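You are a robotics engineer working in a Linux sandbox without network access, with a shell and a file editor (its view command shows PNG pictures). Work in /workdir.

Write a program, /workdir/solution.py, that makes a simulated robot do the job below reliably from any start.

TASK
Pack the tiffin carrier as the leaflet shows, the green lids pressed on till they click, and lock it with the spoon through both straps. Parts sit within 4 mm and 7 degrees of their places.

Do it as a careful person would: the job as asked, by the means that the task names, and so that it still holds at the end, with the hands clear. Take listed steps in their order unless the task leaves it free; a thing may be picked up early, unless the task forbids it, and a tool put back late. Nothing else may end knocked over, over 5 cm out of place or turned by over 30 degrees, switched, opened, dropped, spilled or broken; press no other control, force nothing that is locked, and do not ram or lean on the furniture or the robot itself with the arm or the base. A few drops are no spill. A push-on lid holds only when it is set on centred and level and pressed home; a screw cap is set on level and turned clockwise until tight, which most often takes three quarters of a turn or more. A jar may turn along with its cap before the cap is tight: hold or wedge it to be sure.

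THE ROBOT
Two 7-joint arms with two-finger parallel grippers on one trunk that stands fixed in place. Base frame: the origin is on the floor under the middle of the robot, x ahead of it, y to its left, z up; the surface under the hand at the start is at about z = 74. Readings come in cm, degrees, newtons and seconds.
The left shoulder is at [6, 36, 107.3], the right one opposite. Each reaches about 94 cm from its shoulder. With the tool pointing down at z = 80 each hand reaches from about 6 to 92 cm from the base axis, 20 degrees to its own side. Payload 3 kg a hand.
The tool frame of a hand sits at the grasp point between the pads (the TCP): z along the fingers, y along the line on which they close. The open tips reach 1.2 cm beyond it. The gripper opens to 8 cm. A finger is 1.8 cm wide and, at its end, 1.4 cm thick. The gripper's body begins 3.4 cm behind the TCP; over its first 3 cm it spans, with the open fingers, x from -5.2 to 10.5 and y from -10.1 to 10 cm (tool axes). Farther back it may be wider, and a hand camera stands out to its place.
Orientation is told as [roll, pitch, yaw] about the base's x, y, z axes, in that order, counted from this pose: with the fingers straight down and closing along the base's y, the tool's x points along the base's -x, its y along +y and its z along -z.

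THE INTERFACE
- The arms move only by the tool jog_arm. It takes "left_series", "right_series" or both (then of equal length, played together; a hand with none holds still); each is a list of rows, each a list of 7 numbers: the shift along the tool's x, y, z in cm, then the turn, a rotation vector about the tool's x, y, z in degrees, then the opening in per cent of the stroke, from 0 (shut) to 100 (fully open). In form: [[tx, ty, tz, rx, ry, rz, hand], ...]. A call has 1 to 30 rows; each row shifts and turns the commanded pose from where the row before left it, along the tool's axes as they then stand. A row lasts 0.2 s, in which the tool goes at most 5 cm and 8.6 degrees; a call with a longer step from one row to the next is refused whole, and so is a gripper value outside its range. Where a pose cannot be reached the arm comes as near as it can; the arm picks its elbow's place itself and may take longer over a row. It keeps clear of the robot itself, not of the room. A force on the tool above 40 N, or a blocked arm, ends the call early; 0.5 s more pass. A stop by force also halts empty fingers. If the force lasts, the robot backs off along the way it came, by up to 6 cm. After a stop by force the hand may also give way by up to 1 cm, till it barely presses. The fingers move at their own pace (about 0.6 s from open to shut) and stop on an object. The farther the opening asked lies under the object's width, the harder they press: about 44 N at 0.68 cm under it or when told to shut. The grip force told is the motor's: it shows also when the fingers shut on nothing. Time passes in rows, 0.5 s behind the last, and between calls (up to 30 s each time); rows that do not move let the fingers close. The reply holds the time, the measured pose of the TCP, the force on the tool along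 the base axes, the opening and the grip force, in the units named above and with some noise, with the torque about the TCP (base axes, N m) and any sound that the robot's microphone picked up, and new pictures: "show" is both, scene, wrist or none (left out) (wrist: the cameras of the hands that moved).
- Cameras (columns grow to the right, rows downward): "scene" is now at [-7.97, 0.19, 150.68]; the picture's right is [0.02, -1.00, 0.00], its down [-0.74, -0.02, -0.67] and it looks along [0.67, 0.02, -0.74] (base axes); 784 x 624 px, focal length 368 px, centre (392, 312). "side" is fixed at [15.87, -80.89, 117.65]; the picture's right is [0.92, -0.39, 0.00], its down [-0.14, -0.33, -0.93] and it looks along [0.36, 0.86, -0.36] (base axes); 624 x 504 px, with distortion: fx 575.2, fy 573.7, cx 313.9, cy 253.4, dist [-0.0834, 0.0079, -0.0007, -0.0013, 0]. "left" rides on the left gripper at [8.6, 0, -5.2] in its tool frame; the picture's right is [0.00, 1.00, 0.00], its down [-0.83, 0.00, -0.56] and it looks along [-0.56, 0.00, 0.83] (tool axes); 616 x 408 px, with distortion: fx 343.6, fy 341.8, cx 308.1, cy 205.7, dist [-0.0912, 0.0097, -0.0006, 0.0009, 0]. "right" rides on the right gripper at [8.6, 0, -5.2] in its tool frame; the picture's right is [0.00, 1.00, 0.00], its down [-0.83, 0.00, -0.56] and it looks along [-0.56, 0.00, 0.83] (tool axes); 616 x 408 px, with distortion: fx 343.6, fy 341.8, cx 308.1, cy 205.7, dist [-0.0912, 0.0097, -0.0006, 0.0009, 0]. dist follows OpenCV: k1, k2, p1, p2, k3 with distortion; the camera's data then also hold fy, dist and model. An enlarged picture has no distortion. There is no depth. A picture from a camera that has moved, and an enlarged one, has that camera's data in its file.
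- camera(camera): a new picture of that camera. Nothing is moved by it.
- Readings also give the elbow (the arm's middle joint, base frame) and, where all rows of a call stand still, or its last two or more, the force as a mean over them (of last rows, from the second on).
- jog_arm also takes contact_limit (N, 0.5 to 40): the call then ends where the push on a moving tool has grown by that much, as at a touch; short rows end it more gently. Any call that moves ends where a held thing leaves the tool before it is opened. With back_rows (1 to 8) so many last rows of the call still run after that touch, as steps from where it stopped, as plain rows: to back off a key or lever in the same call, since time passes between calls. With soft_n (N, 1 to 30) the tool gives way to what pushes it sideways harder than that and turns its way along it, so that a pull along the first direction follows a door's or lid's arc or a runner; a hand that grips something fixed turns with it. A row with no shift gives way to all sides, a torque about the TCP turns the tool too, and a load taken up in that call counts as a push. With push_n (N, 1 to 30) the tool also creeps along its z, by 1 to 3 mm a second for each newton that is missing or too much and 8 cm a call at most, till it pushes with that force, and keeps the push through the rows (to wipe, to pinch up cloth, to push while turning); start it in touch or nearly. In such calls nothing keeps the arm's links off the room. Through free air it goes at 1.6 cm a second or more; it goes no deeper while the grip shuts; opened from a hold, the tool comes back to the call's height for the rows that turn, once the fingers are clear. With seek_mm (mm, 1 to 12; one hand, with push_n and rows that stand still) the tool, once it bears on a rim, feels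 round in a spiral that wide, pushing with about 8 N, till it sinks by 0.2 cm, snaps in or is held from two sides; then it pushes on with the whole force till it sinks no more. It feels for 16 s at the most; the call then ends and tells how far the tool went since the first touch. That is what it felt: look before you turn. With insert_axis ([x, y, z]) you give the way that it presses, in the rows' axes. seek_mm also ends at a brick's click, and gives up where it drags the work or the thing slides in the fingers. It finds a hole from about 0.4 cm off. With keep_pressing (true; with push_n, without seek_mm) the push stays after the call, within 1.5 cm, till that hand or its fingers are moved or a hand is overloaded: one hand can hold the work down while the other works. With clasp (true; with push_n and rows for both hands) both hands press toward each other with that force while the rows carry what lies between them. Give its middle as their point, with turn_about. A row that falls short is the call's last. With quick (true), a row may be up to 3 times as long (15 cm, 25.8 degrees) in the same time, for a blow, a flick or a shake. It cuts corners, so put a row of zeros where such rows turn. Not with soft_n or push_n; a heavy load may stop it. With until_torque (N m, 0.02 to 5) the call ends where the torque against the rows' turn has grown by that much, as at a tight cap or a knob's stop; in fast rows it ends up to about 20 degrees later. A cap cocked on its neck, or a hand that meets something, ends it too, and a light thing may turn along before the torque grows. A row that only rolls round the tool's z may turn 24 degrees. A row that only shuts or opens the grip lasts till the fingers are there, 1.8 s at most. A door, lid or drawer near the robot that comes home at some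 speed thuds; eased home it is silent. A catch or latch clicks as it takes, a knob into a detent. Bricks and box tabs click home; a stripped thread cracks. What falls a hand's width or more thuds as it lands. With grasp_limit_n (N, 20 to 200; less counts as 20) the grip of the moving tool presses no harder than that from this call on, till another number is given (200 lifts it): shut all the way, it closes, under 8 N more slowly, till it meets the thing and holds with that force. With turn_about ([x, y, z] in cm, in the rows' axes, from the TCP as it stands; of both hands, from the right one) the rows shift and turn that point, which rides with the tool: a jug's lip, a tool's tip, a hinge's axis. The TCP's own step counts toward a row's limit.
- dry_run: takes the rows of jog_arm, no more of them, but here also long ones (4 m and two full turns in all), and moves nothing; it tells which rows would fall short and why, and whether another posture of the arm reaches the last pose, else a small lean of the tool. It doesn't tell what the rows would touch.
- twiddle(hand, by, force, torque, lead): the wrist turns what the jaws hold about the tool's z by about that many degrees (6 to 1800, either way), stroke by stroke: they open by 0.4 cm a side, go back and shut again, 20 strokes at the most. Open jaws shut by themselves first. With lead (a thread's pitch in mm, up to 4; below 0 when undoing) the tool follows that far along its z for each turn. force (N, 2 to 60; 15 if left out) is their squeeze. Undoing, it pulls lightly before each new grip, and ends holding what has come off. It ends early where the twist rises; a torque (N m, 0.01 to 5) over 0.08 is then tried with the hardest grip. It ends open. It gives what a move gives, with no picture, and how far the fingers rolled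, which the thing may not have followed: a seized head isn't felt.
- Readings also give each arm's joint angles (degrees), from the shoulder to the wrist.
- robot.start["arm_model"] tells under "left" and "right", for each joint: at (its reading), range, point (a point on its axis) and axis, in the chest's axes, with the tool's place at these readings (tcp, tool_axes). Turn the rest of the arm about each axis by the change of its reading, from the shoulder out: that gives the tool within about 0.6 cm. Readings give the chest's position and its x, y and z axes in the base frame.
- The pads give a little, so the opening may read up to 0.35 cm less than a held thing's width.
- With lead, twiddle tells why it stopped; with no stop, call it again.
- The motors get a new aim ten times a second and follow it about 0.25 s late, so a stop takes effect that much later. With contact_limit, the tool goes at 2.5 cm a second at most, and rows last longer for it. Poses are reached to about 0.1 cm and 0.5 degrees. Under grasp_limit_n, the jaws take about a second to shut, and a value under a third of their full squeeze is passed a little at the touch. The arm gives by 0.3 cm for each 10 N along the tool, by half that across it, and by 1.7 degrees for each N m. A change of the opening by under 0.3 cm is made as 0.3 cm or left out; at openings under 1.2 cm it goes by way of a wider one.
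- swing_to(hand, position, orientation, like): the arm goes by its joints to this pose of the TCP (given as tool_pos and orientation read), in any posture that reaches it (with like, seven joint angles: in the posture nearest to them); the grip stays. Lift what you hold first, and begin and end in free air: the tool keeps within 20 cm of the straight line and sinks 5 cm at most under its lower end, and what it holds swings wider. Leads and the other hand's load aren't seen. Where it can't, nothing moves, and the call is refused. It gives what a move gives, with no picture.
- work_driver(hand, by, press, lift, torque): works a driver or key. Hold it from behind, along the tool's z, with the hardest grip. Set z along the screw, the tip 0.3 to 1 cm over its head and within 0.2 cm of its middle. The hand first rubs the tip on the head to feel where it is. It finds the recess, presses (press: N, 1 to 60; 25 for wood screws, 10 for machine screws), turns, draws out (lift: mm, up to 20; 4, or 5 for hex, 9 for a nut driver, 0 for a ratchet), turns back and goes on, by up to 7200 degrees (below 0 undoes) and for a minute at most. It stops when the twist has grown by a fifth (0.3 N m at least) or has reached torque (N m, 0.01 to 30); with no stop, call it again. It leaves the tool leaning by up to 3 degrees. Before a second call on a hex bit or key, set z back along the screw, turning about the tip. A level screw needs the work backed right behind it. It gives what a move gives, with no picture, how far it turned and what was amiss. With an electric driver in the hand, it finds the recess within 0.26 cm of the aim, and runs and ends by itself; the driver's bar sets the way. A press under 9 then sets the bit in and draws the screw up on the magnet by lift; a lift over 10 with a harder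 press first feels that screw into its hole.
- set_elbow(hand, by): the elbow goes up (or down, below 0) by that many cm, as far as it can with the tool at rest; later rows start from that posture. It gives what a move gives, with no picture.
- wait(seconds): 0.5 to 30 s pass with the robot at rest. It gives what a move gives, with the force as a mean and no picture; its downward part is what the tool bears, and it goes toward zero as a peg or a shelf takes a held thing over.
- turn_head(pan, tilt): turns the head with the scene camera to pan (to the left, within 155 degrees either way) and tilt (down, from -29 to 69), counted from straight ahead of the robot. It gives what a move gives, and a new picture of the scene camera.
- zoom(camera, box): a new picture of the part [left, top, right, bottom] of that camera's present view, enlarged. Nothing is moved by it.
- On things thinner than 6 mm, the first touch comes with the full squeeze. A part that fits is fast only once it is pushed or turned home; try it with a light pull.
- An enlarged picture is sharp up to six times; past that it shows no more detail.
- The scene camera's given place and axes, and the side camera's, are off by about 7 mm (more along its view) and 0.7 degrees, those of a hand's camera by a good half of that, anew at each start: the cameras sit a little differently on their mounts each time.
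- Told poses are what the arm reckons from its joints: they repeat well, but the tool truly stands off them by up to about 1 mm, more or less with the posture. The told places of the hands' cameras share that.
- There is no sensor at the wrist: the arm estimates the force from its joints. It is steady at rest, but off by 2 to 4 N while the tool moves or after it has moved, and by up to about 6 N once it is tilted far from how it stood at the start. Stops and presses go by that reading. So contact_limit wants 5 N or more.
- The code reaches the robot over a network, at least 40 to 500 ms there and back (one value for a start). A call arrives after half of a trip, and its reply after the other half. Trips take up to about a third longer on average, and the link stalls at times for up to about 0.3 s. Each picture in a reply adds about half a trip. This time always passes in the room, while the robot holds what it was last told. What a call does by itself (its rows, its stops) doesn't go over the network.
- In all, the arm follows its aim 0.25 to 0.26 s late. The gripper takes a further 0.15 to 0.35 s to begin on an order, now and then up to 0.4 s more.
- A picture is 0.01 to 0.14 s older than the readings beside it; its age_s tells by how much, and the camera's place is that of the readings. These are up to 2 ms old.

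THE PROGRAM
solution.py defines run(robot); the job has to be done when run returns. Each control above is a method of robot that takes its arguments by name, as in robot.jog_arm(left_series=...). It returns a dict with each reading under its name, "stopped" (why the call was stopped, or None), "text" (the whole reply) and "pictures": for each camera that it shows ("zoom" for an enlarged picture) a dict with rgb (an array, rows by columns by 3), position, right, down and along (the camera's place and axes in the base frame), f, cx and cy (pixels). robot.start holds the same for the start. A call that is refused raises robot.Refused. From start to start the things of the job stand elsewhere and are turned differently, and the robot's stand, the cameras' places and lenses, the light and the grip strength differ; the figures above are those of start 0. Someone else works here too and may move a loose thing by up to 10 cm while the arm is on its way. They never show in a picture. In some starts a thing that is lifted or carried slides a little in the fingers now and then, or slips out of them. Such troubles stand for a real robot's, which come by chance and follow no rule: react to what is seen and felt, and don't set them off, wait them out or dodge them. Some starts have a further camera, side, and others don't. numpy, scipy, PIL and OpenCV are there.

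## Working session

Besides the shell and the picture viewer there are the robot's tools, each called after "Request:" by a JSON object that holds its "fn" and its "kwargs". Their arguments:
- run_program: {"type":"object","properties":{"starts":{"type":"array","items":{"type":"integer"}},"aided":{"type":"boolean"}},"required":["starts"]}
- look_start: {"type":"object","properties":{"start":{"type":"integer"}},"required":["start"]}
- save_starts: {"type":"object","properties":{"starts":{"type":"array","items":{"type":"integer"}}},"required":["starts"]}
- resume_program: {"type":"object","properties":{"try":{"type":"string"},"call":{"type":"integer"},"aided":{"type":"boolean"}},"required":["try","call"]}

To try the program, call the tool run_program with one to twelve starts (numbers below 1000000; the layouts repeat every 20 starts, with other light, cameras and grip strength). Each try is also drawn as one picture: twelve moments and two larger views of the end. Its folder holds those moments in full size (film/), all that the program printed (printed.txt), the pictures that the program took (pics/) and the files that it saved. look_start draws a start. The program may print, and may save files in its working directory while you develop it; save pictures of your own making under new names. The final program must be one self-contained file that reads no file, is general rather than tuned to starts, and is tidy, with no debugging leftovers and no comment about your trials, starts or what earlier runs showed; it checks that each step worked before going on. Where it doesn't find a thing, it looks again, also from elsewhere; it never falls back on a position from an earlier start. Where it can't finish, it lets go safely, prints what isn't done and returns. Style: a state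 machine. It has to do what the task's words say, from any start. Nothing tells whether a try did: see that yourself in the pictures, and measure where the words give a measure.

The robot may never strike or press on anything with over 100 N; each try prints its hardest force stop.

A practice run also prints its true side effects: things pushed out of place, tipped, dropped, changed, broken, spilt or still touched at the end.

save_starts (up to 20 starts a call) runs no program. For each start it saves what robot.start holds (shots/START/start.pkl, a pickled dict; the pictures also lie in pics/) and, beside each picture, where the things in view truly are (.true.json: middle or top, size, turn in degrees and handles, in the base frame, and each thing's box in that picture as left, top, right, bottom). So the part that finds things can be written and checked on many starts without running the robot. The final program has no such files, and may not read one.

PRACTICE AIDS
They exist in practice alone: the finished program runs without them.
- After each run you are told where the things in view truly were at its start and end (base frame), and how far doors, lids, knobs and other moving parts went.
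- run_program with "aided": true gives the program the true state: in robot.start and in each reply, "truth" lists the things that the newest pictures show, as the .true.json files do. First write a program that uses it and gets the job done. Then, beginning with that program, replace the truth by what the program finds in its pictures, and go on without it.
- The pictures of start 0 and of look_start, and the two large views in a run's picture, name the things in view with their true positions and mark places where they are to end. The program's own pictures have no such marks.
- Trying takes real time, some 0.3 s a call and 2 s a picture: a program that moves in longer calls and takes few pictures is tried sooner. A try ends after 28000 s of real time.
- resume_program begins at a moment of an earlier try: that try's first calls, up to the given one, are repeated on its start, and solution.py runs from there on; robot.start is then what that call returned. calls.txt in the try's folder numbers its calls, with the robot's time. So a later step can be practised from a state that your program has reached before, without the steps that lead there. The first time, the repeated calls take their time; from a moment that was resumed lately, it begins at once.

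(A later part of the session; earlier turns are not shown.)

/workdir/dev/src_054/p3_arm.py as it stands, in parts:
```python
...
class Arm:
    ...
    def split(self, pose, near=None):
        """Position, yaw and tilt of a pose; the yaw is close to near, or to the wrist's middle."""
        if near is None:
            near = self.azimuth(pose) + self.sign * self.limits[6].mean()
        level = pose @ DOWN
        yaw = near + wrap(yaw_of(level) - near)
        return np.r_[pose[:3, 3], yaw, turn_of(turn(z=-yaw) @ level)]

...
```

Request:
{"fn": "run_program", "kwargs": {"starts": [179,180,181,182,183,184,185,186,187,188,189,190]}}

```text
start 179: the program ran to its end; ended at 1077 s after 601 calls; force stops 0; side effects: none; picture: runs/056_start179/film.png
truly, at the start (base frame, cm): tiffin carrier frame middle [61.8, -2.5, 83.3], turned -142.0 degrees; rice tin middle [50.0, 19.2, 77.0], turned -95.0 degrees; small inner plate middle [68.8, -36.9, 75.2], turned 174.0 degrees; empty tiffin tin middle [51.5, 35.6, 77.0], turned -95.0 degrees; empty tiffin tin middle [65.5, 17.8, 77.0], turned -95.0 degrees; tiffin lid middle [67.1, 34.1, 75.6], turned -95.0 degrees; tiffin handle middle [70.4, -22.3, 77.3], turned -88.0 degrees; long locking spoon middle [48.1, -29.9, 75.7], turned -88.0 degrees; chutney pot middle [54.8, -18.6, 75.7], turned -88.0 degrees; small white idli middle [56.6, -29.4, 75.5], turned 59.0 degrees; chutney pot middle [64.6, -26.6, 75.7], turned -15.0 degrees; small white idli middle [56.9, -41.0, 75.5], turned -88.0 degrees; green pot lid middle [62.5, -18.3, 74.9], turned -88.0 degrees; green pot lid middle [80.6, -31.2, 74.5], turned 18.0 degrees; lunch tray middle [59.6, -29.4, 74.9], turned -88.0 degrees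; tin tray middle [58.5, 26.7, 74.7], turned -95.0 degrees
truly, at the end (base frame, cm): tiffin carrier frame middle [61.9, -2.5, 83.3], turned -142.0 degrees; rice tin middle [61.9, -2.5, 77.0], turned -142.0 degrees; small inner plate middle [61.9, -2.4, 78.0], turned -177.0 degrees; empty tiffin tin middle [61.9, -2.5, 86.2], turned 38.0 degrees; empty tiffin tin middle [61.9, -2.5, 81.6], turned 38.0 degrees; tiffin lid middle [61.9, -2.5, 89.4], turned -43.0 degrees; tiffin handle middle [61.9, -2.5, 93.7], turned -142.0 degrees; long locking spoon middle [60.3, -3.8, 91.1], turned -142.0 degrees; chutney pot middle [63.8, -1.1, 80.9], turned 25.0 degrees; small white idli middle [63.8, -1.0, 85.3], turned -98.0 degrees; chutney pot middle [59.9, -4.0, 80.9], turned -172.0 degrees; small white idli middle [59.8, -4.1, 85.3], turned -140.0 degrees; green pot lid middle [63.8, -1.1, 82.2], turned 25.0 degrees; green pot lid middle [59.9, -4.0, 82.3], turned -140.0 degrees
The carrier is packed and locked.

start 180: the program ran to its end; ended at 1121 s after 606 calls; force stops 0; side effects: none; picture: runs/056_start180/film.png
truly, at the start (base frame, cm): tiffin carrier frame middle [61.7, 0.0, 83.3], turned 105.0 degrees; rice tin middle [46.0, 21.1, 77.0], turned -93.0 degrees; small inner plate middle [64.0, -34.5, 75.2], turned -90.0 degrees; empty tiffin tin middle [46.8, 37.5, 77.0], turned -93.0 degrees; empty tiffin tin middle [63.9, 20.8, 77.0], turned -77.0 degrees; tiffin lid middle [62.9, 39.1, 75.6], turned -175.0 degrees; tiffin handle middle [65.8, -18.9, 77.3], turned -90.0 degrees; long locking spoon middle [43.3, -25.8, 75.7], turned -90.0 degrees; chutney pot middle [50.3, -14.7, 75.7], turned -90.0 degrees; small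 white idli middle [51.8, -29.7, 75.5], turned -90.0 degrees; chutney pot middle [50.3, -22.2, 75.7], turned -90.0 degrees; small white idli middle [51.8, -37.2, 75.5], turned -90.0 degrees; green pot lid middle [58.1, -14.7, 74.9], turned -90.0 degrees; green pot lid middle [73.5, -23.9, 74.5], turned -95.0 degrees; lunch tray middle [54.8, -25.7, 74.9], turned -90.0 degrees; tin tray middle [54.2, 28.9, 74.7], turned -93.0 degrees
truly, at the end (base frame, cm): tiffin carrier frame middle [61.8, 0.0, 83.3], turned 109.0 degrees; rice tin middle [61.9, 0.0, 77.0], turned -70.0 degrees; small inner plate middle [61.9, -0.1, 78.0], turned 141.0 degrees; empty tiffin tin middle [61.9, 0.0, 86.2], turned -71.0 degrees; empty tiffin tin middle [61.9, -0.1, 81.6], turned -70.0 degrees; tiffin lid middle [62.0, 0.0, 89.4], turned 11.0 degrees; tiffin handle middle [61.9, -0.1, 93.7], turned -71.0 degrees; long locking spoon middle [62.7, -2.1, 91.1], turned -71.0 degrees; chutney pot middle [62.7, -2.4, 80.9], turned -86.0 degrees; small white idli middle [61.1, 2.1, 85.3], turned 135.0 degrees; chutney pot middle [61.0, 2.3, 80.9], turned -55.0 degrees; small white idli middle [62.8, -2.4, 85.3], turned -71.0 degrees; green pot lid middle [61.0, 2.3, 82.3], turned -115.0 degrees; green pot lid middle [62.7, -2.4, 82.3], turned 13.0 degrees; yellow t-shirt middle [60.4, 76.7, 76.8], its own corners (two of the hem, then the upper outer ends) [[58.1, 71.6, 74.1], [52.6, 81.8, 74.2], [52.2, 81.1, 74.2], [65.1, 74.3, 74.1]], the middle of its top edge [66.2, 81.5, 74.5], 19% lying open
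The carrier is packed and locked.

start 181: the program ran to its end; ended at 1186 s after 579 calls; force stops 0; side effects: none; picture: runs/056_start181/film.png
truly, at the start (base frame, cm): tiffin carrier frame middle [55.1, -2.6, 83.3], turned -175.0 degrees; rice tin middle [43.0, 14.4, 77.0], turned -89.0 degrees; small inner plate middle [59.0, -39.5, 75.2], turned -90.0 degrees; empty tiffin tin middle [42.7, 30.8, 77.0], turned -89.0 degrees; empty tiffin tin middle [58.6, 14.7, 77.0], turned -89.0 degrees; tiffin lid middle [58.3, 31.1, 75.6], turned -89.0 degrees; tiffin handle middle [60.8, -23.9, 77.3], turned -90.0 degrees; long locking spoon middle [38.3, -30.8, 75.7], turned -90.0 degrees; chutney pot middle [45.3, -19.7, 75.7], turned -90.0 degrees; small white idli middle [46.8, -34.7, 75.5], turned -90.0 degrees; chutney pot middle [71.6, -34.5, 75.3], turned 140.0 degrees; small white idli middle [46.8, -42.2, 75.5], turned -90.0 degrees; green pot lid middle [53.1, -19.7, 74.9], turned -90.0 degrees; green pot lid middle [53.4, -30.2, 74.9], turned -113.0 degrees; lunch tray middle [49.8, -30.7, 74.9], turned -90.0 degrees; tiffin leaflet middle [81.4, -6.4, 87.3], turned -90.0 degrees
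truly, at the end (base frame, cm): tiffin carrier frame middle [55.0, -2.6, 83.3], turned -176.0 degrees; rice tin middle [55.0, -2.6, 77.0], turned 4.0 degrees; small inner plate middle [54.8, -2.6, 78.0], turned 34.0 degrees; empty tiffin tin middle [55.0, -2.5, 86.2], turned 4.0 degrees; empty tiffin tin middle [54.9, -2.5, 81.6], turned 4.0 degrees; tiffin lid middle [55.0, -2.6, 89.4], turned 79.0 degrees; tiffin handle middle [55.1, -2.5, 93.7], turned -176.0 degrees; long locking spoon middle [52.8, -2.7, 91.1], turned -176.0 degrees; chutney pot middle [57.4, -2.3, 80.9], turned 16.0 degrees; small white idli middle [57.3, -2.4, 85.3], turned 33.0 degrees; chutney pot middle [52.4, -2.7, 80.9], turned -52.0 degrees; small white idli middle [52.3, -2.7, 85.3], turned 4.0 degrees; green pot lid middle [57.4, -2.3, 82.2], turned -13.0 degrees; green pot lid middle [52.4, -2.6, 82.3], turned 71.0 degrees; yellow t-shirt middle [55.4, 71.7, 76.8], its own corners (two of the hem, then the upper outer ends) [[53.1, 66.6, 74.1], [47.6, 76.8, 74.2], [47.2, 76.1, 74.2], [60.1, 69.3, 74.1]], the middle of its top edge [61.2, 76.5, 74.5], 19% lying open
The carrier is packed and locked.

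start 182: the program ran to its end; ended at 1248 s after 672 calls; force stops 0; side effects: none; picture: runs/056_start182/film.png
truly, at the start (base frame, cm): tiffin carrier frame middle [54.8, -4.2, 83.3], turned 79.0 degrees; rice tin middle [45.5, 16.1, 77.0], turned -95.0 degrees; small inner plate middle [63.0, -39.3, 75.2], turned -89.0 degrees; empty tiffin tin middle [46.9, 32.4, 77.0], turned -95.0 degrees; empty tiffin tin middle [61.0, 14.7, 77.0], turned -95.0 degrees; tiffin lid middle [60.5, 32.8, 75.6], turned 98.0 degrees; tiffin handle middle [64.5, -23.7, 77.3], turned -89.0 degrees; long locking spoon middle [42.2, -31.0, 75.7], turned -89.0 degrees; chutney pot middle [49.0, -19.7, 75.7], turned -89.0 degrees; small white idli middle [50.7, -34.7, 75.5], turned -89.0 degrees; chutney pot middle [54.8, -27.1, 75.7], turned 32.0 degrees; small white idli middle [50.9, -42.2, 75.5], turned -89.0 degrees; green pot lid middle [56.8, -19.6, 74.9], turned -89.0 degrees; green pot lid middle [74.8, -31.0, 74.5], turned 60.0 degrees; tiffin leaflet middle [86.7, 0.4, 87.3], turned -92.0 degrees; lunch tray middle [53.7, -30.7, 74.9], turned -89.0 degrees
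truly, at the end (base frame, cm): tiffin carrier frame middle [54.8, -4.2, 83.3], turned 80.0 degrees; rice tin middle [54.8, -4.1, 77.0], turned -100.0 degrees; small inner plate middle [54.9, -4.0, 78.0], turned -70.0 degrees; empty tiffin tin middle [54.8, -4.1, 86.2], turned 80.0 degrees; empty tiffin tin middle [54.8, -4.0, 81.6], turned -100.0 degrees; tiffin lid middle [54.9, -4.1, 89.4], turned -107.0 degrees; tiffin handle middle [54.8, -4.1, 93.7], turned -100.0 degrees; long locking spoon middle [54.5, -6.2, 91.1], turned -99.0 degrees; chutney pot middle [54.2, -6.6, 80.9], turned 67.0 degrees; small white idli middle [55.3, -1.5, 85.3], turned 94.0 degrees; chutney pot middle [55.2, -1.5, 80.9], turned -96.0 degrees; small white idli middle [54.4, -6.6, 85.3], turned -99.0 degrees; green pot lid middle [54.2, -6.6, 82.2], turned 36.0 degrees; green pot lid middle [55.2, -1.6, 82.3], turned 139.0 degrees; yellow t-shirt middle [60.4, 71.7, 76.8], its own corners (two of the hem, then the upper outer ends) [[58.1, 66.6, 74.1], [52.6, 76.8, 74.2], [52.2, 76.1, 74.2], [65.1, 69.3, 74.1]], the middle of its top edge [66.2, 76.5, 74.5], 19% lying open
The carrier is packed and locked.

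start 183: the program ran to its end; ended at 1185 s after 584 calls; force stops 0; side effects: none; picture: runs/056_start183/film.png
truly, at the start (base frame, cm): tiffin carrier frame middle [50.1, -17.9, 83.3], turned 94.0 degrees; rice tin middle [36.5, 2.4, 77.0], turned -93.0 degrees; small inner plate middle [54.0, -54.5, 75.2], turned -90.0 degrees; empty tiffin tin middle [37.3, 18.8, 77.0], turned -93.0 degrees; empty tiffin tin middle [52.1, 1.6, 77.0], turned -93.0 degrees; tiffin lid middle [52.8, 18.0, 75.6], turned -93.0 degrees; tiffin handle middle [57.3, -39.7, 77.3], turned -103.0 degrees; long locking spoon middle [33.3, -45.8, 75.7], turned -90.0 degrees; chutney pot middle [40.3, -34.7, 75.7], turned -90.0 degrees; small white idli middle [44.0, -50.6, 75.5], turned -179.0 degrees; chutney pot middle [40.3, -42.2, 75.7], turned -90.0 degrees; small white idli middle [41.8, -57.2, 75.5], turned -90.0 degrees; green pot lid middle [48.1, -34.7, 74.9], turned -90.0 degrees; green pot lid middle [48.7, -43.2, 74.9], turned -70.0 degrees; lunch tray middle [44.8, -45.7, 74.9], turned -90.0 degrees; tin tray middle [44.7, 10.2, 74.7], turned -93.0 degrees
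truly, at the end (base frame, cm): tiffin carrier frame middle [50.2, -17.9, 83.3], turned 94.0 degrees; rice tin middle [50.2, -17.9, 77.0], turned -86.0 degrees; small inner plate middle [50.1, -17.9, 78.0], turned 124.0 degrees; empty tiffin tin middle [50.2, -17.9, 86.2], turned -87.0 degrees; empty tiffin tin middle [50.1, -17.9, 81.6], turned -86.0 degrees; tiffin lid middle [50.3, -17.9, 89.4], turned 136.0 degrees; tiffin handle middle [50.2, -17.9, 93.7], turned -86.0 degrees; long locking spoon middle [50.4, -20.0, 91.1], turned -86.0 degrees; chutney pot middle [49.8, -15.3, 80.9], turned 108.0 degrees; small white idli middle [50.4, -20.3, 85.3], turned -130.0 degrees; chutney pot middle [50.2, -20.4, 80.9], turned 34.0 degrees; small white idli middle [50.0, -15.4, 85.3], turned -86.0 degrees; green pot lid middle [49.8, -15.3, 82.3], turned -116.0 degrees; green pot lid middle [50.2, -20.4, 82.3], turned 143.0 degrees; yellow t-shirt middle [50.4, 56.7, 76.8], its own corners (two of the hem, then the upper outer ends) [[48.1, 51.6, 74.1], [42.6, 61.8, 74.2], [42.2, 61.1, 74.2], [55.1, 54.3, 74.1]], the middle of its top edge [56.2, 61.5, 74.5], 19% lying open; lunch tray middle [44.8, -45.7, 74.9], turned -90.0 degrees
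The carrier is packed and locked.

start 184: the program ran to its end; ended at 1075 s after 569 calls; force stops 0; side effects: none; picture: runs/056_start184/film.png
truly, at the start (base frame, cm): tiffin carrier frame middle [67.5, 0.6, 83.3], turned -91.0 degrees; rice tin middle [51.3, 20.1, 77.0], turned -93.0 degrees; small inner plate middle [69.1, -34.7, 75.2], turned -92.0 degrees; empty tiffin tin middle [52.0, 36.4, 77.0], turned -93.0 degrees; empty tiffin tin middle [67.0, 18.3, 77.0], turned -21.0 degrees; tiffin lid middle [69.8, 36.8, 75.6], turned -168.0 degrees; tiffin handle middle [72.2, -20.1, 77.3], turned 71.0 degrees; long locking spoon middle [48.7, -25.3, 75.7], turned -92.0 degrees; chutney pot middle [56.1, -14.4, 75.7], turned -92.0 degrees; small white idli middle [59.0, -29.2, 75.5], turned -83.0 degrees; chutney pot middle [55.9, -21.9, 75.7], turned -92.0 degrees; small white idli middle [56.8, -36.9, 75.5], turned -92.0 degrees; green pot lid middle [63.9, -14.7, 74.9], turned -92.0 degrees; green pot lid middle [63.7, -22.2, 74.9], turned -92.0 degrees; tin tray middle [59.4, 27.9, 74.7], turned -93.0 degrees; tiffin leaflet middle [92.0, 2.6, 87.3], turned -90.0 degrees
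truly, at the end (base frame, cm): tiffin carrier frame middle [67.5, 0.6, 83.3], turned -92.0 degrees; rice tin middle [67.6, 0.6, 77.0], turned -92.0 degrees; small inner plate middle [67.6, 0.6, 78.0], turned 116.0 degrees; empty tiffin tin middle [67.5, 0.5, 81.6], turned 88.0 degrees; empty tiffin tin middle [67.5, 0.6, 86.2], turned 88.0 degrees; tiffin lid middle [67.5, 0.6, 89.4], turned 115.0 degrees; tiffin handle middle [67.6, 0.6, 93.7], turned 88.0 degrees; long locking spoon middle [67.6, -1.5, 91.1], turned -92.0 degrees; chutney pot middle [67.3, -2.0, 80.9], turned -95.0 degrees; small white idli middle [67.6, 3.0, 85.3], turned 139.0 degrees; chutney pot middle [67.8, 3.1, 80.9], turned 26.0 degrees; small white idli middle [67.5, -2.0, 85.3], turned -93.0 degrees; green pot lid middle [67.3, -2.0, 82.2], turned 55.0 degrees; green pot lid middle [67.7, 3.1, 82.3], turned 41.0 degrees
The carrier is packed and locked.

start 185: the program ran to its end; ended at 1041 s after 590 calls; force stops 0; side effects: none; picture: runs/056_start185/film.png
truly, at the start (base frame, cm): tiffin carrier frame middle [46.8, -14.8, 83.3], turned 135.0 degrees; rice tin middle [42.0, 4.1, 77.0], turned -90.0 degrees; small inner plate middle [59.0, -49.5, 75.2], turned -90.0 degrees; empty tiffin tin middle [42.0, 20.5, 77.0], turned -90.0 degrees; empty tiffin tin middle [57.6, 4.1, 77.0], turned -90.0 degrees; tiffin lid middle [59.4, 22.7, 75.6], turned 2.0 degrees; tiffin handle middle [60.8, -33.9, 77.3], turned -90.0 degrees; long locking spoon middle [38.3, -40.8, 75.7], turned -90.0 degrees; chutney pot middle [45.3, -29.7, 75.7], turned -90.0 degrees; small white idli middle [46.8, -44.7, 75.5], turned -90.0 degrees; chutney pot middle [45.3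, -37.2, 75.7], turned -90.0 degrees; small white idli middle [46.8, -52.2, 75.5], turned -90.0 degrees; green pot lid middle [53.1, -29.7, 74.9], turned -90.0 degrees; green pot lid middle [54.8, -39.0, 74.9], turned 171.0 degrees; tin tray middle [49.8, 12.3, 74.7], turned -90.0 degrees; lunch tray middle [49.8, -40.7, 74.9], turned -90.0 degrees
truly, at the end (base frame, cm): tiffin carrier frame middle [46.8, -14.9, 83.3], turned 134.0 degrees; rice tin middle [46.8, -14.8, 77.0], turned -46.0 degrees; small inner plate middle [46.7, -14.8, 78.0], turned -2.0 degrees; empty tiffin tin middle [46.8, -14.8, 86.2], turned -46.0 degrees; empty tiffin tin middle [46.7, -14.8, 81.6], turned -46.0 degrees; tiffin lid middle [46.8, -14.8, 89.4], turned 66.0 degrees; tiffin handle middle [46.8, -14.8, 93.7], turned -46.0 degrees; long locking spoon middle [48.3, -16.3, 91.1], turned -46.0 degrees; chutney pot middle [48.4, -16.7, 80.9], turned -61.0 degrees; small white idli middle [45.1, -13.1, 85.3], turned 164.0 degrees; chutney pot middle [45.0, -13.0, 80.9], turned -109.0 degrees; small white idli middle [48.5, -16.7, 85.3], turned -46.0 degrees; green pot lid middle [45.0, -13.0, 82.3], turned 119.0 degrees; green pot lid middle [48.4, -16.7, 82.2], turned 125.0 degrees; yellow t-shirt middle [55.4, 61.7, 76.8], its own corners (two of the hem, then the upper outer ends) [[53.1, 56.6, 74.1], [47.6, 66.8, 74.2], [47.2, 66.1, 74.2], [60.1, 59.3, 74.1]], the middle of its top edge [61.2, 66.5, 74.5], 19% lying open; lunch tray middle [49.8, -40.7, 74.9], turned -90.0 degrees
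The carrier is packed and locked.

start 186: the program ran to its end; ended at 1045 s after 586 calls; force stops 0; side effects: none; picture: runs/056_start186/film.png
truly, at the start (base frame, cm): tiffin carrier frame middle [53.8, -10.6, 83.3], turned 19.0 degrees; rice tin middle [37.4, 10.2, 77.0], turned -93.0 degrees; small inner plate middle [54.0, -44.5, 75.2], turned -90.0 degrees; empty tiffin tin middle [38.3, 26.5, 77.0], turned -93.0 degrees; empty tiffin tin middle [53.0, 9.3, 77.0], turned -93.0 degrees; tiffin lid middle [53.8, 25.7, 75.6], turned -93.0 degrees; tiffin handle middle [55.8, -28.9, 77.3], turned -90.0 degrees; long locking spoon middle [33.3, -35.8, 75.7], turned -90.0 degrees; chutney pot middle [40.3, -24.7, 75.7], turned -90.0 degrees; small white idli middle [41.8, -39.7, 75.5], turned -90.0 degrees; chutney pot middle [40.3, -32.2, 75.7], turned -90.0 degrees; small white idli middle [41.8, -47.2, 75.5], turned -90.0 degrees; green pot lid middle [48.1, -24.7, 74.9], turned -90.0 degrees; green pot lid middle [48.1, -32.2, 74.9], turned -90.0 degrees; tin tray middle [45.6, 17.9, 74.7], turned -93.0 degrees; lunch tray middle [44.8, -35.7, 74.9], turned -90.0 degrees
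truly, at the end (base frame, cm): tiffin carrier frame middle [53.8, -10.3, 83.3], turned 23.0 degrees; rice tin middle [53.8, -10.3, 77.0], turned 22.0 degrees; small inner plate middle [54.0, -10.1, 78.0], turned 52.0 degrees; empty tiffin tin middle [53.7, -10.4, 86.2], turned 23.0 degrees; empty tiffin tin middle [53.8, -10.3, 81.6], turned -157.0 degrees; tiffin lid middle [53.8, -10.3, 89.4], turned -71.0 degrees; tiffin handle middle [53.9, -10.3, 93.7], turned -157.0 degrees; long locking spoon middle [51.9, -11.2, 91.1], turned -157.0 degrees; chutney pot middle [56.0, -9.3, 80.9], turned 8.0 degrees; small white idli middle [56.1, -9.3, 85.3], turned 68.0 degrees; chutney pot middle [51.5, -11.2, 80.9], turned -37.0 degrees; small white idli middle [51.4, -11.3, 85.3], turned 22.0 degrees; green pot lid middle [56.0, -9.3, 82.2], turned 12.0 degrees; green pot lid middle [51.5, -11.2, 82.3], turned 37.0 degrees; yellow t-shirt middle [50.4, 66.7, 76.8], its own corners (two of the hem, then the upper outer ends) [[48.1, 61.6, 74.1], [42.6, 71.8, 74.2], [42.2, 71.1, 74.2], [55.1, 64.3, 74.1]], the middle of its top edge [56.2, 71.5, 74.5], 19% lying open; lunch tray middle [44.8, -35.7, 74.9], turned -90.0 degrees
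The carrier is packed and locked.

start 187: the program ran to its end; ended at 1280 s after 731 calls; force stops 0; side effects: none; picture: runs/056_start187/film.png
truly, at the start (base frame, cm): tiffin carrier frame middle [64.3, -4.4, 83.3], turned -7.0 degrees; rice tin middle [51.5, 17.2, 77.0], turned -94.0 degrees; small inner plate middle [67.5, -39.0, 75.2], turned -94.0 degrees; empty tiffin tin middle [52.5, 33.6, 77.0], turned -94.0 degrees; empty tiffin tin middle [66.6, 14.1, 77.0], turned -67.0 degrees; tiffin lid middle [68.1, 32.6, 75.6], turned -94.0 degrees; tiffin handle middle [70.5, -23.5, 77.3], turned -94.0 degrees; long locking spoon middle [47.5, -28.8, 75.7], turned -94.0 degrees; chutney pot middle [55.3, -18.2, 75.7], turned -94.0 degrees; small white idli middle [81.5, -38.2, 75.1], turned 1.0 degrees; chutney pot middle [55.9, -30.5, 75.7], turned 25.0 degrees; small white idli middle [55.1, -40.7, 75.5], turned -94.0 degrees; green pot lid middle [63.1, -18.8, 74.9], turned -94.0 degrees; green pot lid middle [62.5, -26.3, 74.9], turned -94.0 degrees; lunch tray middle [59.0, -29.5, 74.9], turned -94.0 degrees; tin tray middle [59.8, 24.9, 74.7], turned -94.0 degrees
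truly, at the end (base frame, cm): tiffin carrier frame middle [64.4, -4.4, 83.3], turned -8.0 degrees; rice tin middle [64.4, -4.3, 77.0], turned -8.0 degrees; small inner plate middle [64.4, -4.4, 78.0], turned -162.0 degrees; empty tiffin tin middle [64.4, -4.3, 81.6], turned 172.0 degrees; empty tiffin tin middle [64.3, -4.3, 86.2], turned -8.0 degrees; tiffin lid middle [64.4, -4.3, 89.4], turned -101.0 degrees; tiffin handle middle [64.3, -4.3, 93.7], turned 173.0 degrees; long locking spoon middle [62.3, -4.1, 91.1], turned 173.0 degrees; chutney pot middle [66.8, -4.7, 80.9], turned -26.0 degrees; small white idli middle [66.8, -4.7, 85.3], turned -7.0 degrees; chutney pot middle [61.9, -4.0, 80.9], turned -37.0 degrees; small white idli middle [61.7, -3.9, 85.3], turned 167.0 degrees; green pot lid middle [66.8, -4.7, 82.2], turned -12.0 degrees; green pot lid middle [62.0, -3.9, 82.3], turned -148.0 degrees
The chutney pot slipped out of the hand.
The handle did not go home.
The carrier is packed and locked.

start 188: the program ran to its end; ended at 1283 s after 591 calls; force stops 0; side effects: none; picture: runs/056_start188/film.png
truly, at the start (base frame, cm): tiffin carrier frame middle [62.3, -6.0, 83.3], turned 21.0 degrees; rice tin middle [52.2, 14.0, 77.0], turned -92.0 degrees; small inner plate middle [69.0, -44.5, 75.2], turned -90.0 degrees; empty tiffin tin middle [52.9, 30.4, 77.0], turned -92.0 degrees; empty tiffin tin middle [67.7, 13.3, 77.0], turned -92.0 degrees; tiffin lid middle [68.9, 28.1, 75.6], turned 6.0 degrees; tiffin handle middle [70.8, -28.9, 77.3], turned -90.0 degrees; long locking spoon middle [48.3, -35.8, 75.7], turned -90.0 degrees; chutney pot middle [55.3, -24.7, 75.7], turned -90.0 degrees; small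 white idli middle [56.8, -39.7, 75.5], turned -90.0 degrees; chutney pot middle [80.7, -40.8, 75.3], turned 10.0 degrees; small white idli middle [56.8, -47.2, 75.5], turned -90.0 degrees; green pot lid middle [63.1, -24.7, 74.9], turned -90.0 degrees; green pot lid middle [63.1, -32.2, 74.9], turned -90.0 degrees; tin tray middle [60.3, 21.8, 74.7], turned -92.0 degrees; lunch tray middle [59.8, -35.7, 74.9], turned -90.0 degrees
truly, at the end (base frame, cm): tiffin carrier frame middle [62.5, -6.0, 83.3], turned 20.0 degrees; rice tin middle [62.6, -6.0, 77.0], turned -160.0 degrees; small inner plate middle [62.6, -5.9, 78.0], turned -130.0 degrees; empty tiffin tin middle [62.6, -6.0, 81.6], turned 20.0 degrees; empty tiffin tin middle [62.6, -6.0, 86.2], turned -160.0 degrees; tiffin lid middle [62.5, -5.9, 89.4], turned 57.0 degrees; tiffin handle middle [62.5, -6.0, 93.7], turned -160.0 degrees; long locking spoon middle [60.4, -6.8, 91.1], turned -160.0 degrees; chutney pot middle [64.9, -5.2, 80.9], turned 7.0 degrees; small white idli middle [60.3, -6.8, 85.3], turned -130.0 degrees; chutney pot middle [60.2, -6.8, 80.9], turned -149.0 degrees; small white idli middle [65.2, -5.0, 85.3], turned 20.0 degrees; green pot lid middle [60.2, -6.8, 82.2], turned -174.0 degrees; green pot lid middle [64.9, -5.2, 82.2], turned -39.0 degrees
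The carrier is packed and locked.

start 189: the program ran to its end; ended at 1245 s after 580 calls; force stops 0; side effects: none; picture: runs/056_start189/film.png
truly, at the start (base frame, cm): tiffin carrier frame middle [63.1, -1.7, 83.3], turned 2.0 degrees; rice tin middle [46.4, 16.6, 77.0], turned -85.0 degrees; small inner plate middle [64.0, -39.5, 75.2], turned -90.0 degrees; empty tiffin tin middle [44.9, 33.0, 77.0], turned -85.0 degrees; empty tiffin tin middle [61.9, 18.0, 77.0], turned -85.0 degrees; tiffin lid middle [62.8, 33.6, 75.6], turned 22.0 degrees; tiffin handle middle [65.8, -23.9, 77.3], turned -90.0 degrees; long locking spoon middle [43.3, -30.8, 75.7], turned -90.0 degrees; chutney pot middle [50.3, -19.7, 75.7], turned -90.0 degrees; small white idli middle [76.0, -33.1, 75.1], turned -121.0 degrees; chutney pot middle [50.3, -27.2, 75.7], turned -90.0 degrees; small white idli middle [51.8, -42.2, 75.5], turned -90.0 degrees; green pot lid middle [58.1, -19.7, 74.9], turned -90.0 degrees; green pot lid middle [58.1, -27.2, 74.9], turned -90.0 degrees; tin tray middle [53.4, 25.5, 74.7], turned -85.0 degrees; lunch tray middle [54.8, -30.7, 74.9], turned -90.0 degrees
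truly, at the end (base frame, cm): tiffin carrier frame middle [63.1, -1.7, 83.3], turned 1.0 degrees; rice tin middle [63.1, -1.7, 77.0], turned -179.0 degrees; small inner plate middle [63.2, -1.7, 78.0], turned 31.0 degrees; empty tiffin tin middle [63.1, -1.7, 86.2], turned -179.0 degrees; empty tiffin tin middle [63.2, -1.7, 81.6], turned 1.0 degrees; tiffin lid middle [63.1, -1.6, 89.4], turned -154.0 degrees; tiffin handle middle [63.1, -1.7, 93.7], turned -179.0 degrees; long locking spoon middle [61.0, -1.9, 91.1], turned -179.0 degrees; chutney pot middle [60.6, -1.8, 80.9], turned -13.0 degrees; small white idli middle [65.7, -1.7, 85.3], turned 105.0 degrees; chutney pot middle [65.6, -1.7, 80.9], turned 120.0 degrees; small white idli middle [60.7, -1.8, 85.3], turned -179.0 degrees; green pot lid middle [60.6, -1.8, 82.2], turned 168.0 degrees; green pot lid middle [65.6, -1.7, 82.2], turned -75.0 degrees; yellow t-shirt middle [60.4, 71.7, 76.8], its own corners (two of the hem, then the upper outer ends) [[58.1, 66.6, 74.1], [52.6, 76.8, 74.2], [52.2, 76.1, 74.2], [65.1, 69.3, 74.1]], the middle of its top edge [66.2, 76.5, 74.5], 19% lying open
The carrier is packed and locked.

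start 190: the program ran to its end; ended at 1117 s after 615 calls; force stops 0; side effects: none; picture: runs/056_start190/film.png
truly, at the start (base frame, cm): tiffin carrier frame middle [50.5, -4.5, 83.3], turned -108.0 degrees; rice tin middle [37.0, 14.1, 77.0], turned -90.0 degrees; small inner plate middle [54.0, -39.5, 75.2], turned -90.0 degrees; empty tiffin tin middle [37.0, 30.5, 77.0], turned -90.0 degrees; empty tiffin tin middle [51.8, 17.2, 77.0], turned -94.0 degrees; tiffin lid middle [53.3, 32.9, 75.6], turned 110.0 degrees; tiffin handle middle [55.8, -23.9, 77.3], turned -90.0 degrees; long locking spoon middle [33.3, -30.8, 75.7], turned -90.0 degrees; chutney pot middle [40.3, -19.7, 75.7], turned -90.0 degrees; small white idli middle [41.8, -34.7, 75.5], turned -90.0 degrees; chutney pot middle [40.5, -25.6, 75.7], turned -171.0 degrees; small white idli middle [41.8, -42.2, 75.5], turned -90.0 degrees; green pot lid middle [48.1, -19.7, 74.9], turned -90.0 degrees; green pot lid middle [48.1, -27.2, 74.9], turned -90.0 degrees; lunch tray middle [44.8, -30.7, 74.9], turned -90.0 degrees; tin tray middle [44.8, 22.3, 74.7], turned -90.0 degrees
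truly, at the end (base frame, cm): tiffin carrier frame middle [50.5, -4.5, 83.3], turned -108.0 degrees; rice tin middle [50.6, -4.5, 77.0], turned -107.0 degrees; small inner plate middle [50.7, -4.5, 78.0], turned -78.0 degrees; empty tiffin tin middle [50.6, -4.5, 86.2], turned -107.0 degrees; empty tiffin tin middle [50.6, -4.5, 81.6], turned -107.0 degrees; tiffin lid middle [50.6, -4.5, 89.4], turned -81.0 degrees; tiffin handle middle [50.6, -4.5, 93.7], turned -108.0 degrees; long locking spoon middle [50.0, -6.3, 91.1], turned -107.0 degrees; chutney pot middle [51.3, -2.1, 80.9], turned -129.0 degrees; small white idli middle [51.4, -2.0, 85.3], turned 47.0 degrees; chutney pot middle [49.8, -7.1, 80.9], turned -127.0 degrees; small white idli middle [49.9, -6.9, 85.3], turned 73.0 degrees; green pot lid middle [51.3, -2.1, 82.2], turned -4.0 degrees; green pot lid middle [49.8, -7.1, 82.2], turned 118.0 degrees; yellow t-shirt middle [50.4, 71.7, 76.8], its own corners (two of the hem, then the upper outer ends) [[48.1, 66.6, 74.1], [42.6, 76.8, 74.2], [42.2, 76.1, 74.2], [55.1, 69.3, 74.1]], the middle of its top edge [56.2, 76.5, 74.5], 19% lying open
The carrier is packed and locked.
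```

View /workdir/runs/056_start187/film.png

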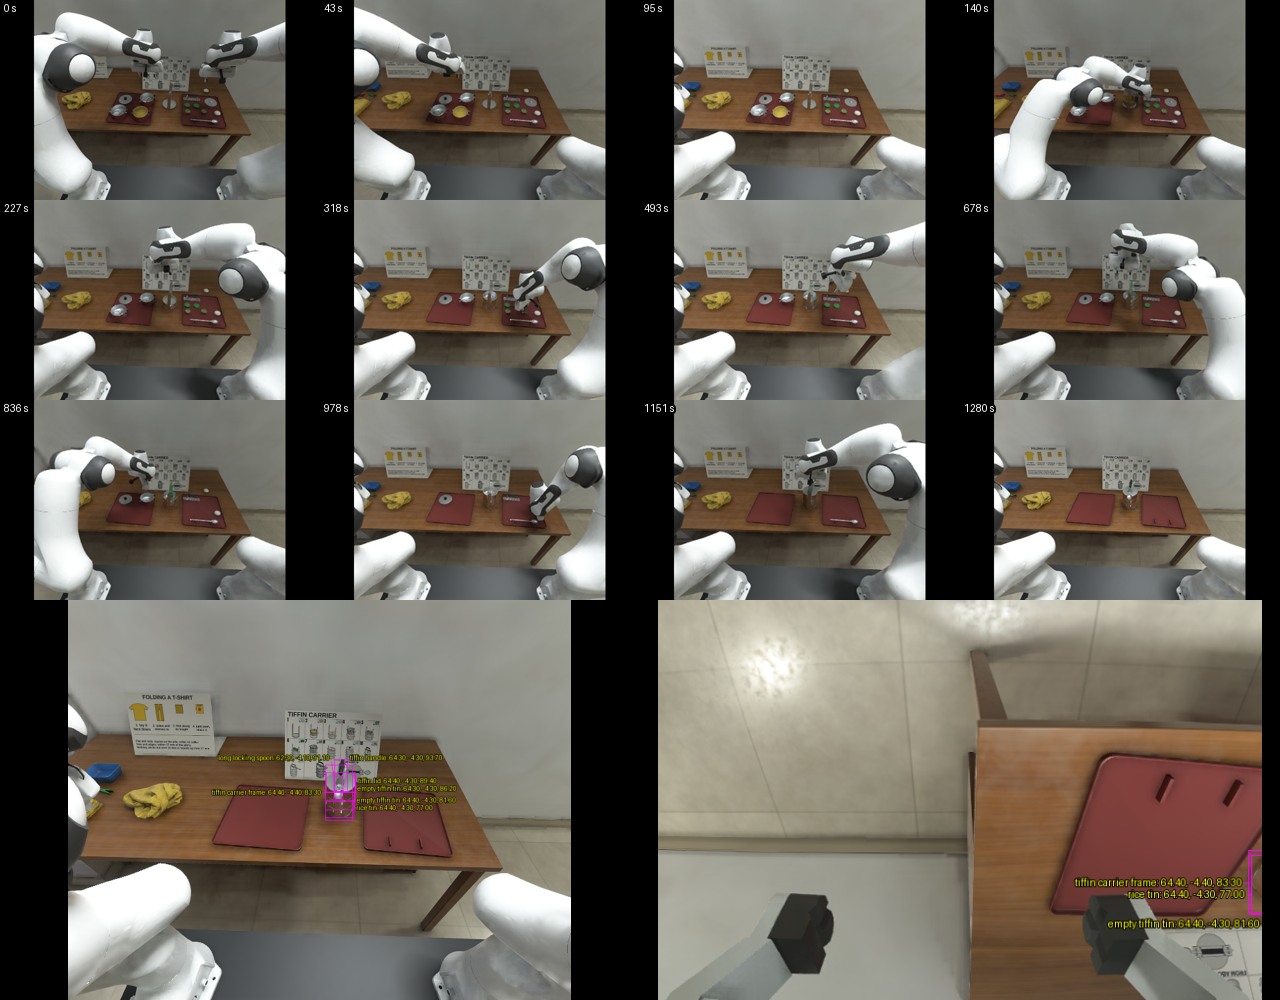

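```bash
cd /workdir && ls runs/056_start187 runs/056_start187/film; ls runs/056_start187/pics | head -20; ls dev; ls shots | head -50; grep -c -i "snap\|click" runs/056_start*/calls.txt; head -5 runs/056_start187/calls.txt
```

```text
runs/056_start187:
calls.txt
film
film.png
pics
printed.txt
solution.py

runs/056_start187/film:
00_0s.png
01_43s.png
02_95s.png
03_140s.png
04_227s.png
05_318s.png
06_493s.png
07_678s.png
08_836s.png
09_978s.png
10_1151s.png
11_1280s.png
000_left.json
000_left.png
000_right.json
000_right.png
000_scene.json
000_scene.png
000_side.json
000_side.png
005_scene.json
005_scene.png
006_zoom.json
006_zoom.png
007_zoom.json
007_zoom.png
008_zoom.json
008_zoom.png
012_left.json
012_left.png
017_left.json
017_left.png
__pycache__
build.sh
camstat.py
collect1.py
drop.py
drops.py
ed.py
ex.py
exp2.py
exp3.py
f.sh
fallen.py
fallen_fp.py
final_040.py
final_056.py
geo.py
grid.py
inject.py
lib.py
mont.py
plans.py
pp.py
search1.py
search2.py
search3.py
search4.py
search5.py
search6.py
show.py
src_032
src_039
src_040
src_042
src_047
src_054
stat.py
t1.py
t10.py
t11.py
t12.py
t13.py
t14.py
t15.py
t16.py
t17.py
t18.py
t19.py
t2.py
t20.py
t3.py
t4.py
t5.py
t6.py
t7.py
t8.py
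t9.py
topple.py
topt.py
vis.py
wrap.py
0
1
10
1000
1001
1002
1003
1004
1005
1006
1007
1008
1009
1010
1011
1012
1013
1014
1015
1016
1017
1018
1019
11
12
13
14
15
16
17
18
19
2
3
4
5
6
7
8
9
runs/056_start179/calls.txt:0
runs/056_start180/calls.txt:0
runs/056_start181/calls.txt:0
runs/056_start182/calls.txt:0
runs/056_start183/calls.txt:0
runs/056_start184/calls.txt:0
runs/056_start185/calls.txt:0
runs/056_start186/calls.txt:0
runs/056_start187/calls.txt:0
runs/056_start188/calls.txt:0
runs/056_start189/calls.txt:0
runs/056_start190/calls.txt:0
1 1.2 s jog_arm
2 3.8 s swing_to
3 6.2 s swing_to
4 6.3 s camera
5 7.7 s zoom
```

```bash
cd /workdir && python3 - <<'E'
import glob,cv2,numpy as np,os
tiles=[];tl=[]
for d in sorted(glob.glob('runs/056_start*')):
    ps=sorted(glob.glob(d+'/pics/*.png'),key=lambda p:int(os.path.basename(p).split('_')[0]))
    im=cv2.imread(ps[-1]); im=cv2.resize(im,(520,344)); cv2.putText(im,d[-3:],(5,20),0,0.7,(0,255,255),2); tiles.append(im)
    z=[p for p in ps if 'zoom' in p][1]
    im=cv2.imread(z); im=cv2.resize(im,(520,414)); cv2.putText(im,d[-3:],(5,20),0,0.7,(0,255,255),2); tl.append(im)
cv2.imwrite('/tmp/ends.png',np.vstack([np.hstack(tiles[i:i+3]) for i in range(0,12,3)]))
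cv2.imwrite('/tmp/leaf.png',np.vstack([np.hstack(tl[i:i+3]) for i in range(0,12,3)]))
E
```

```text
(no output)
```

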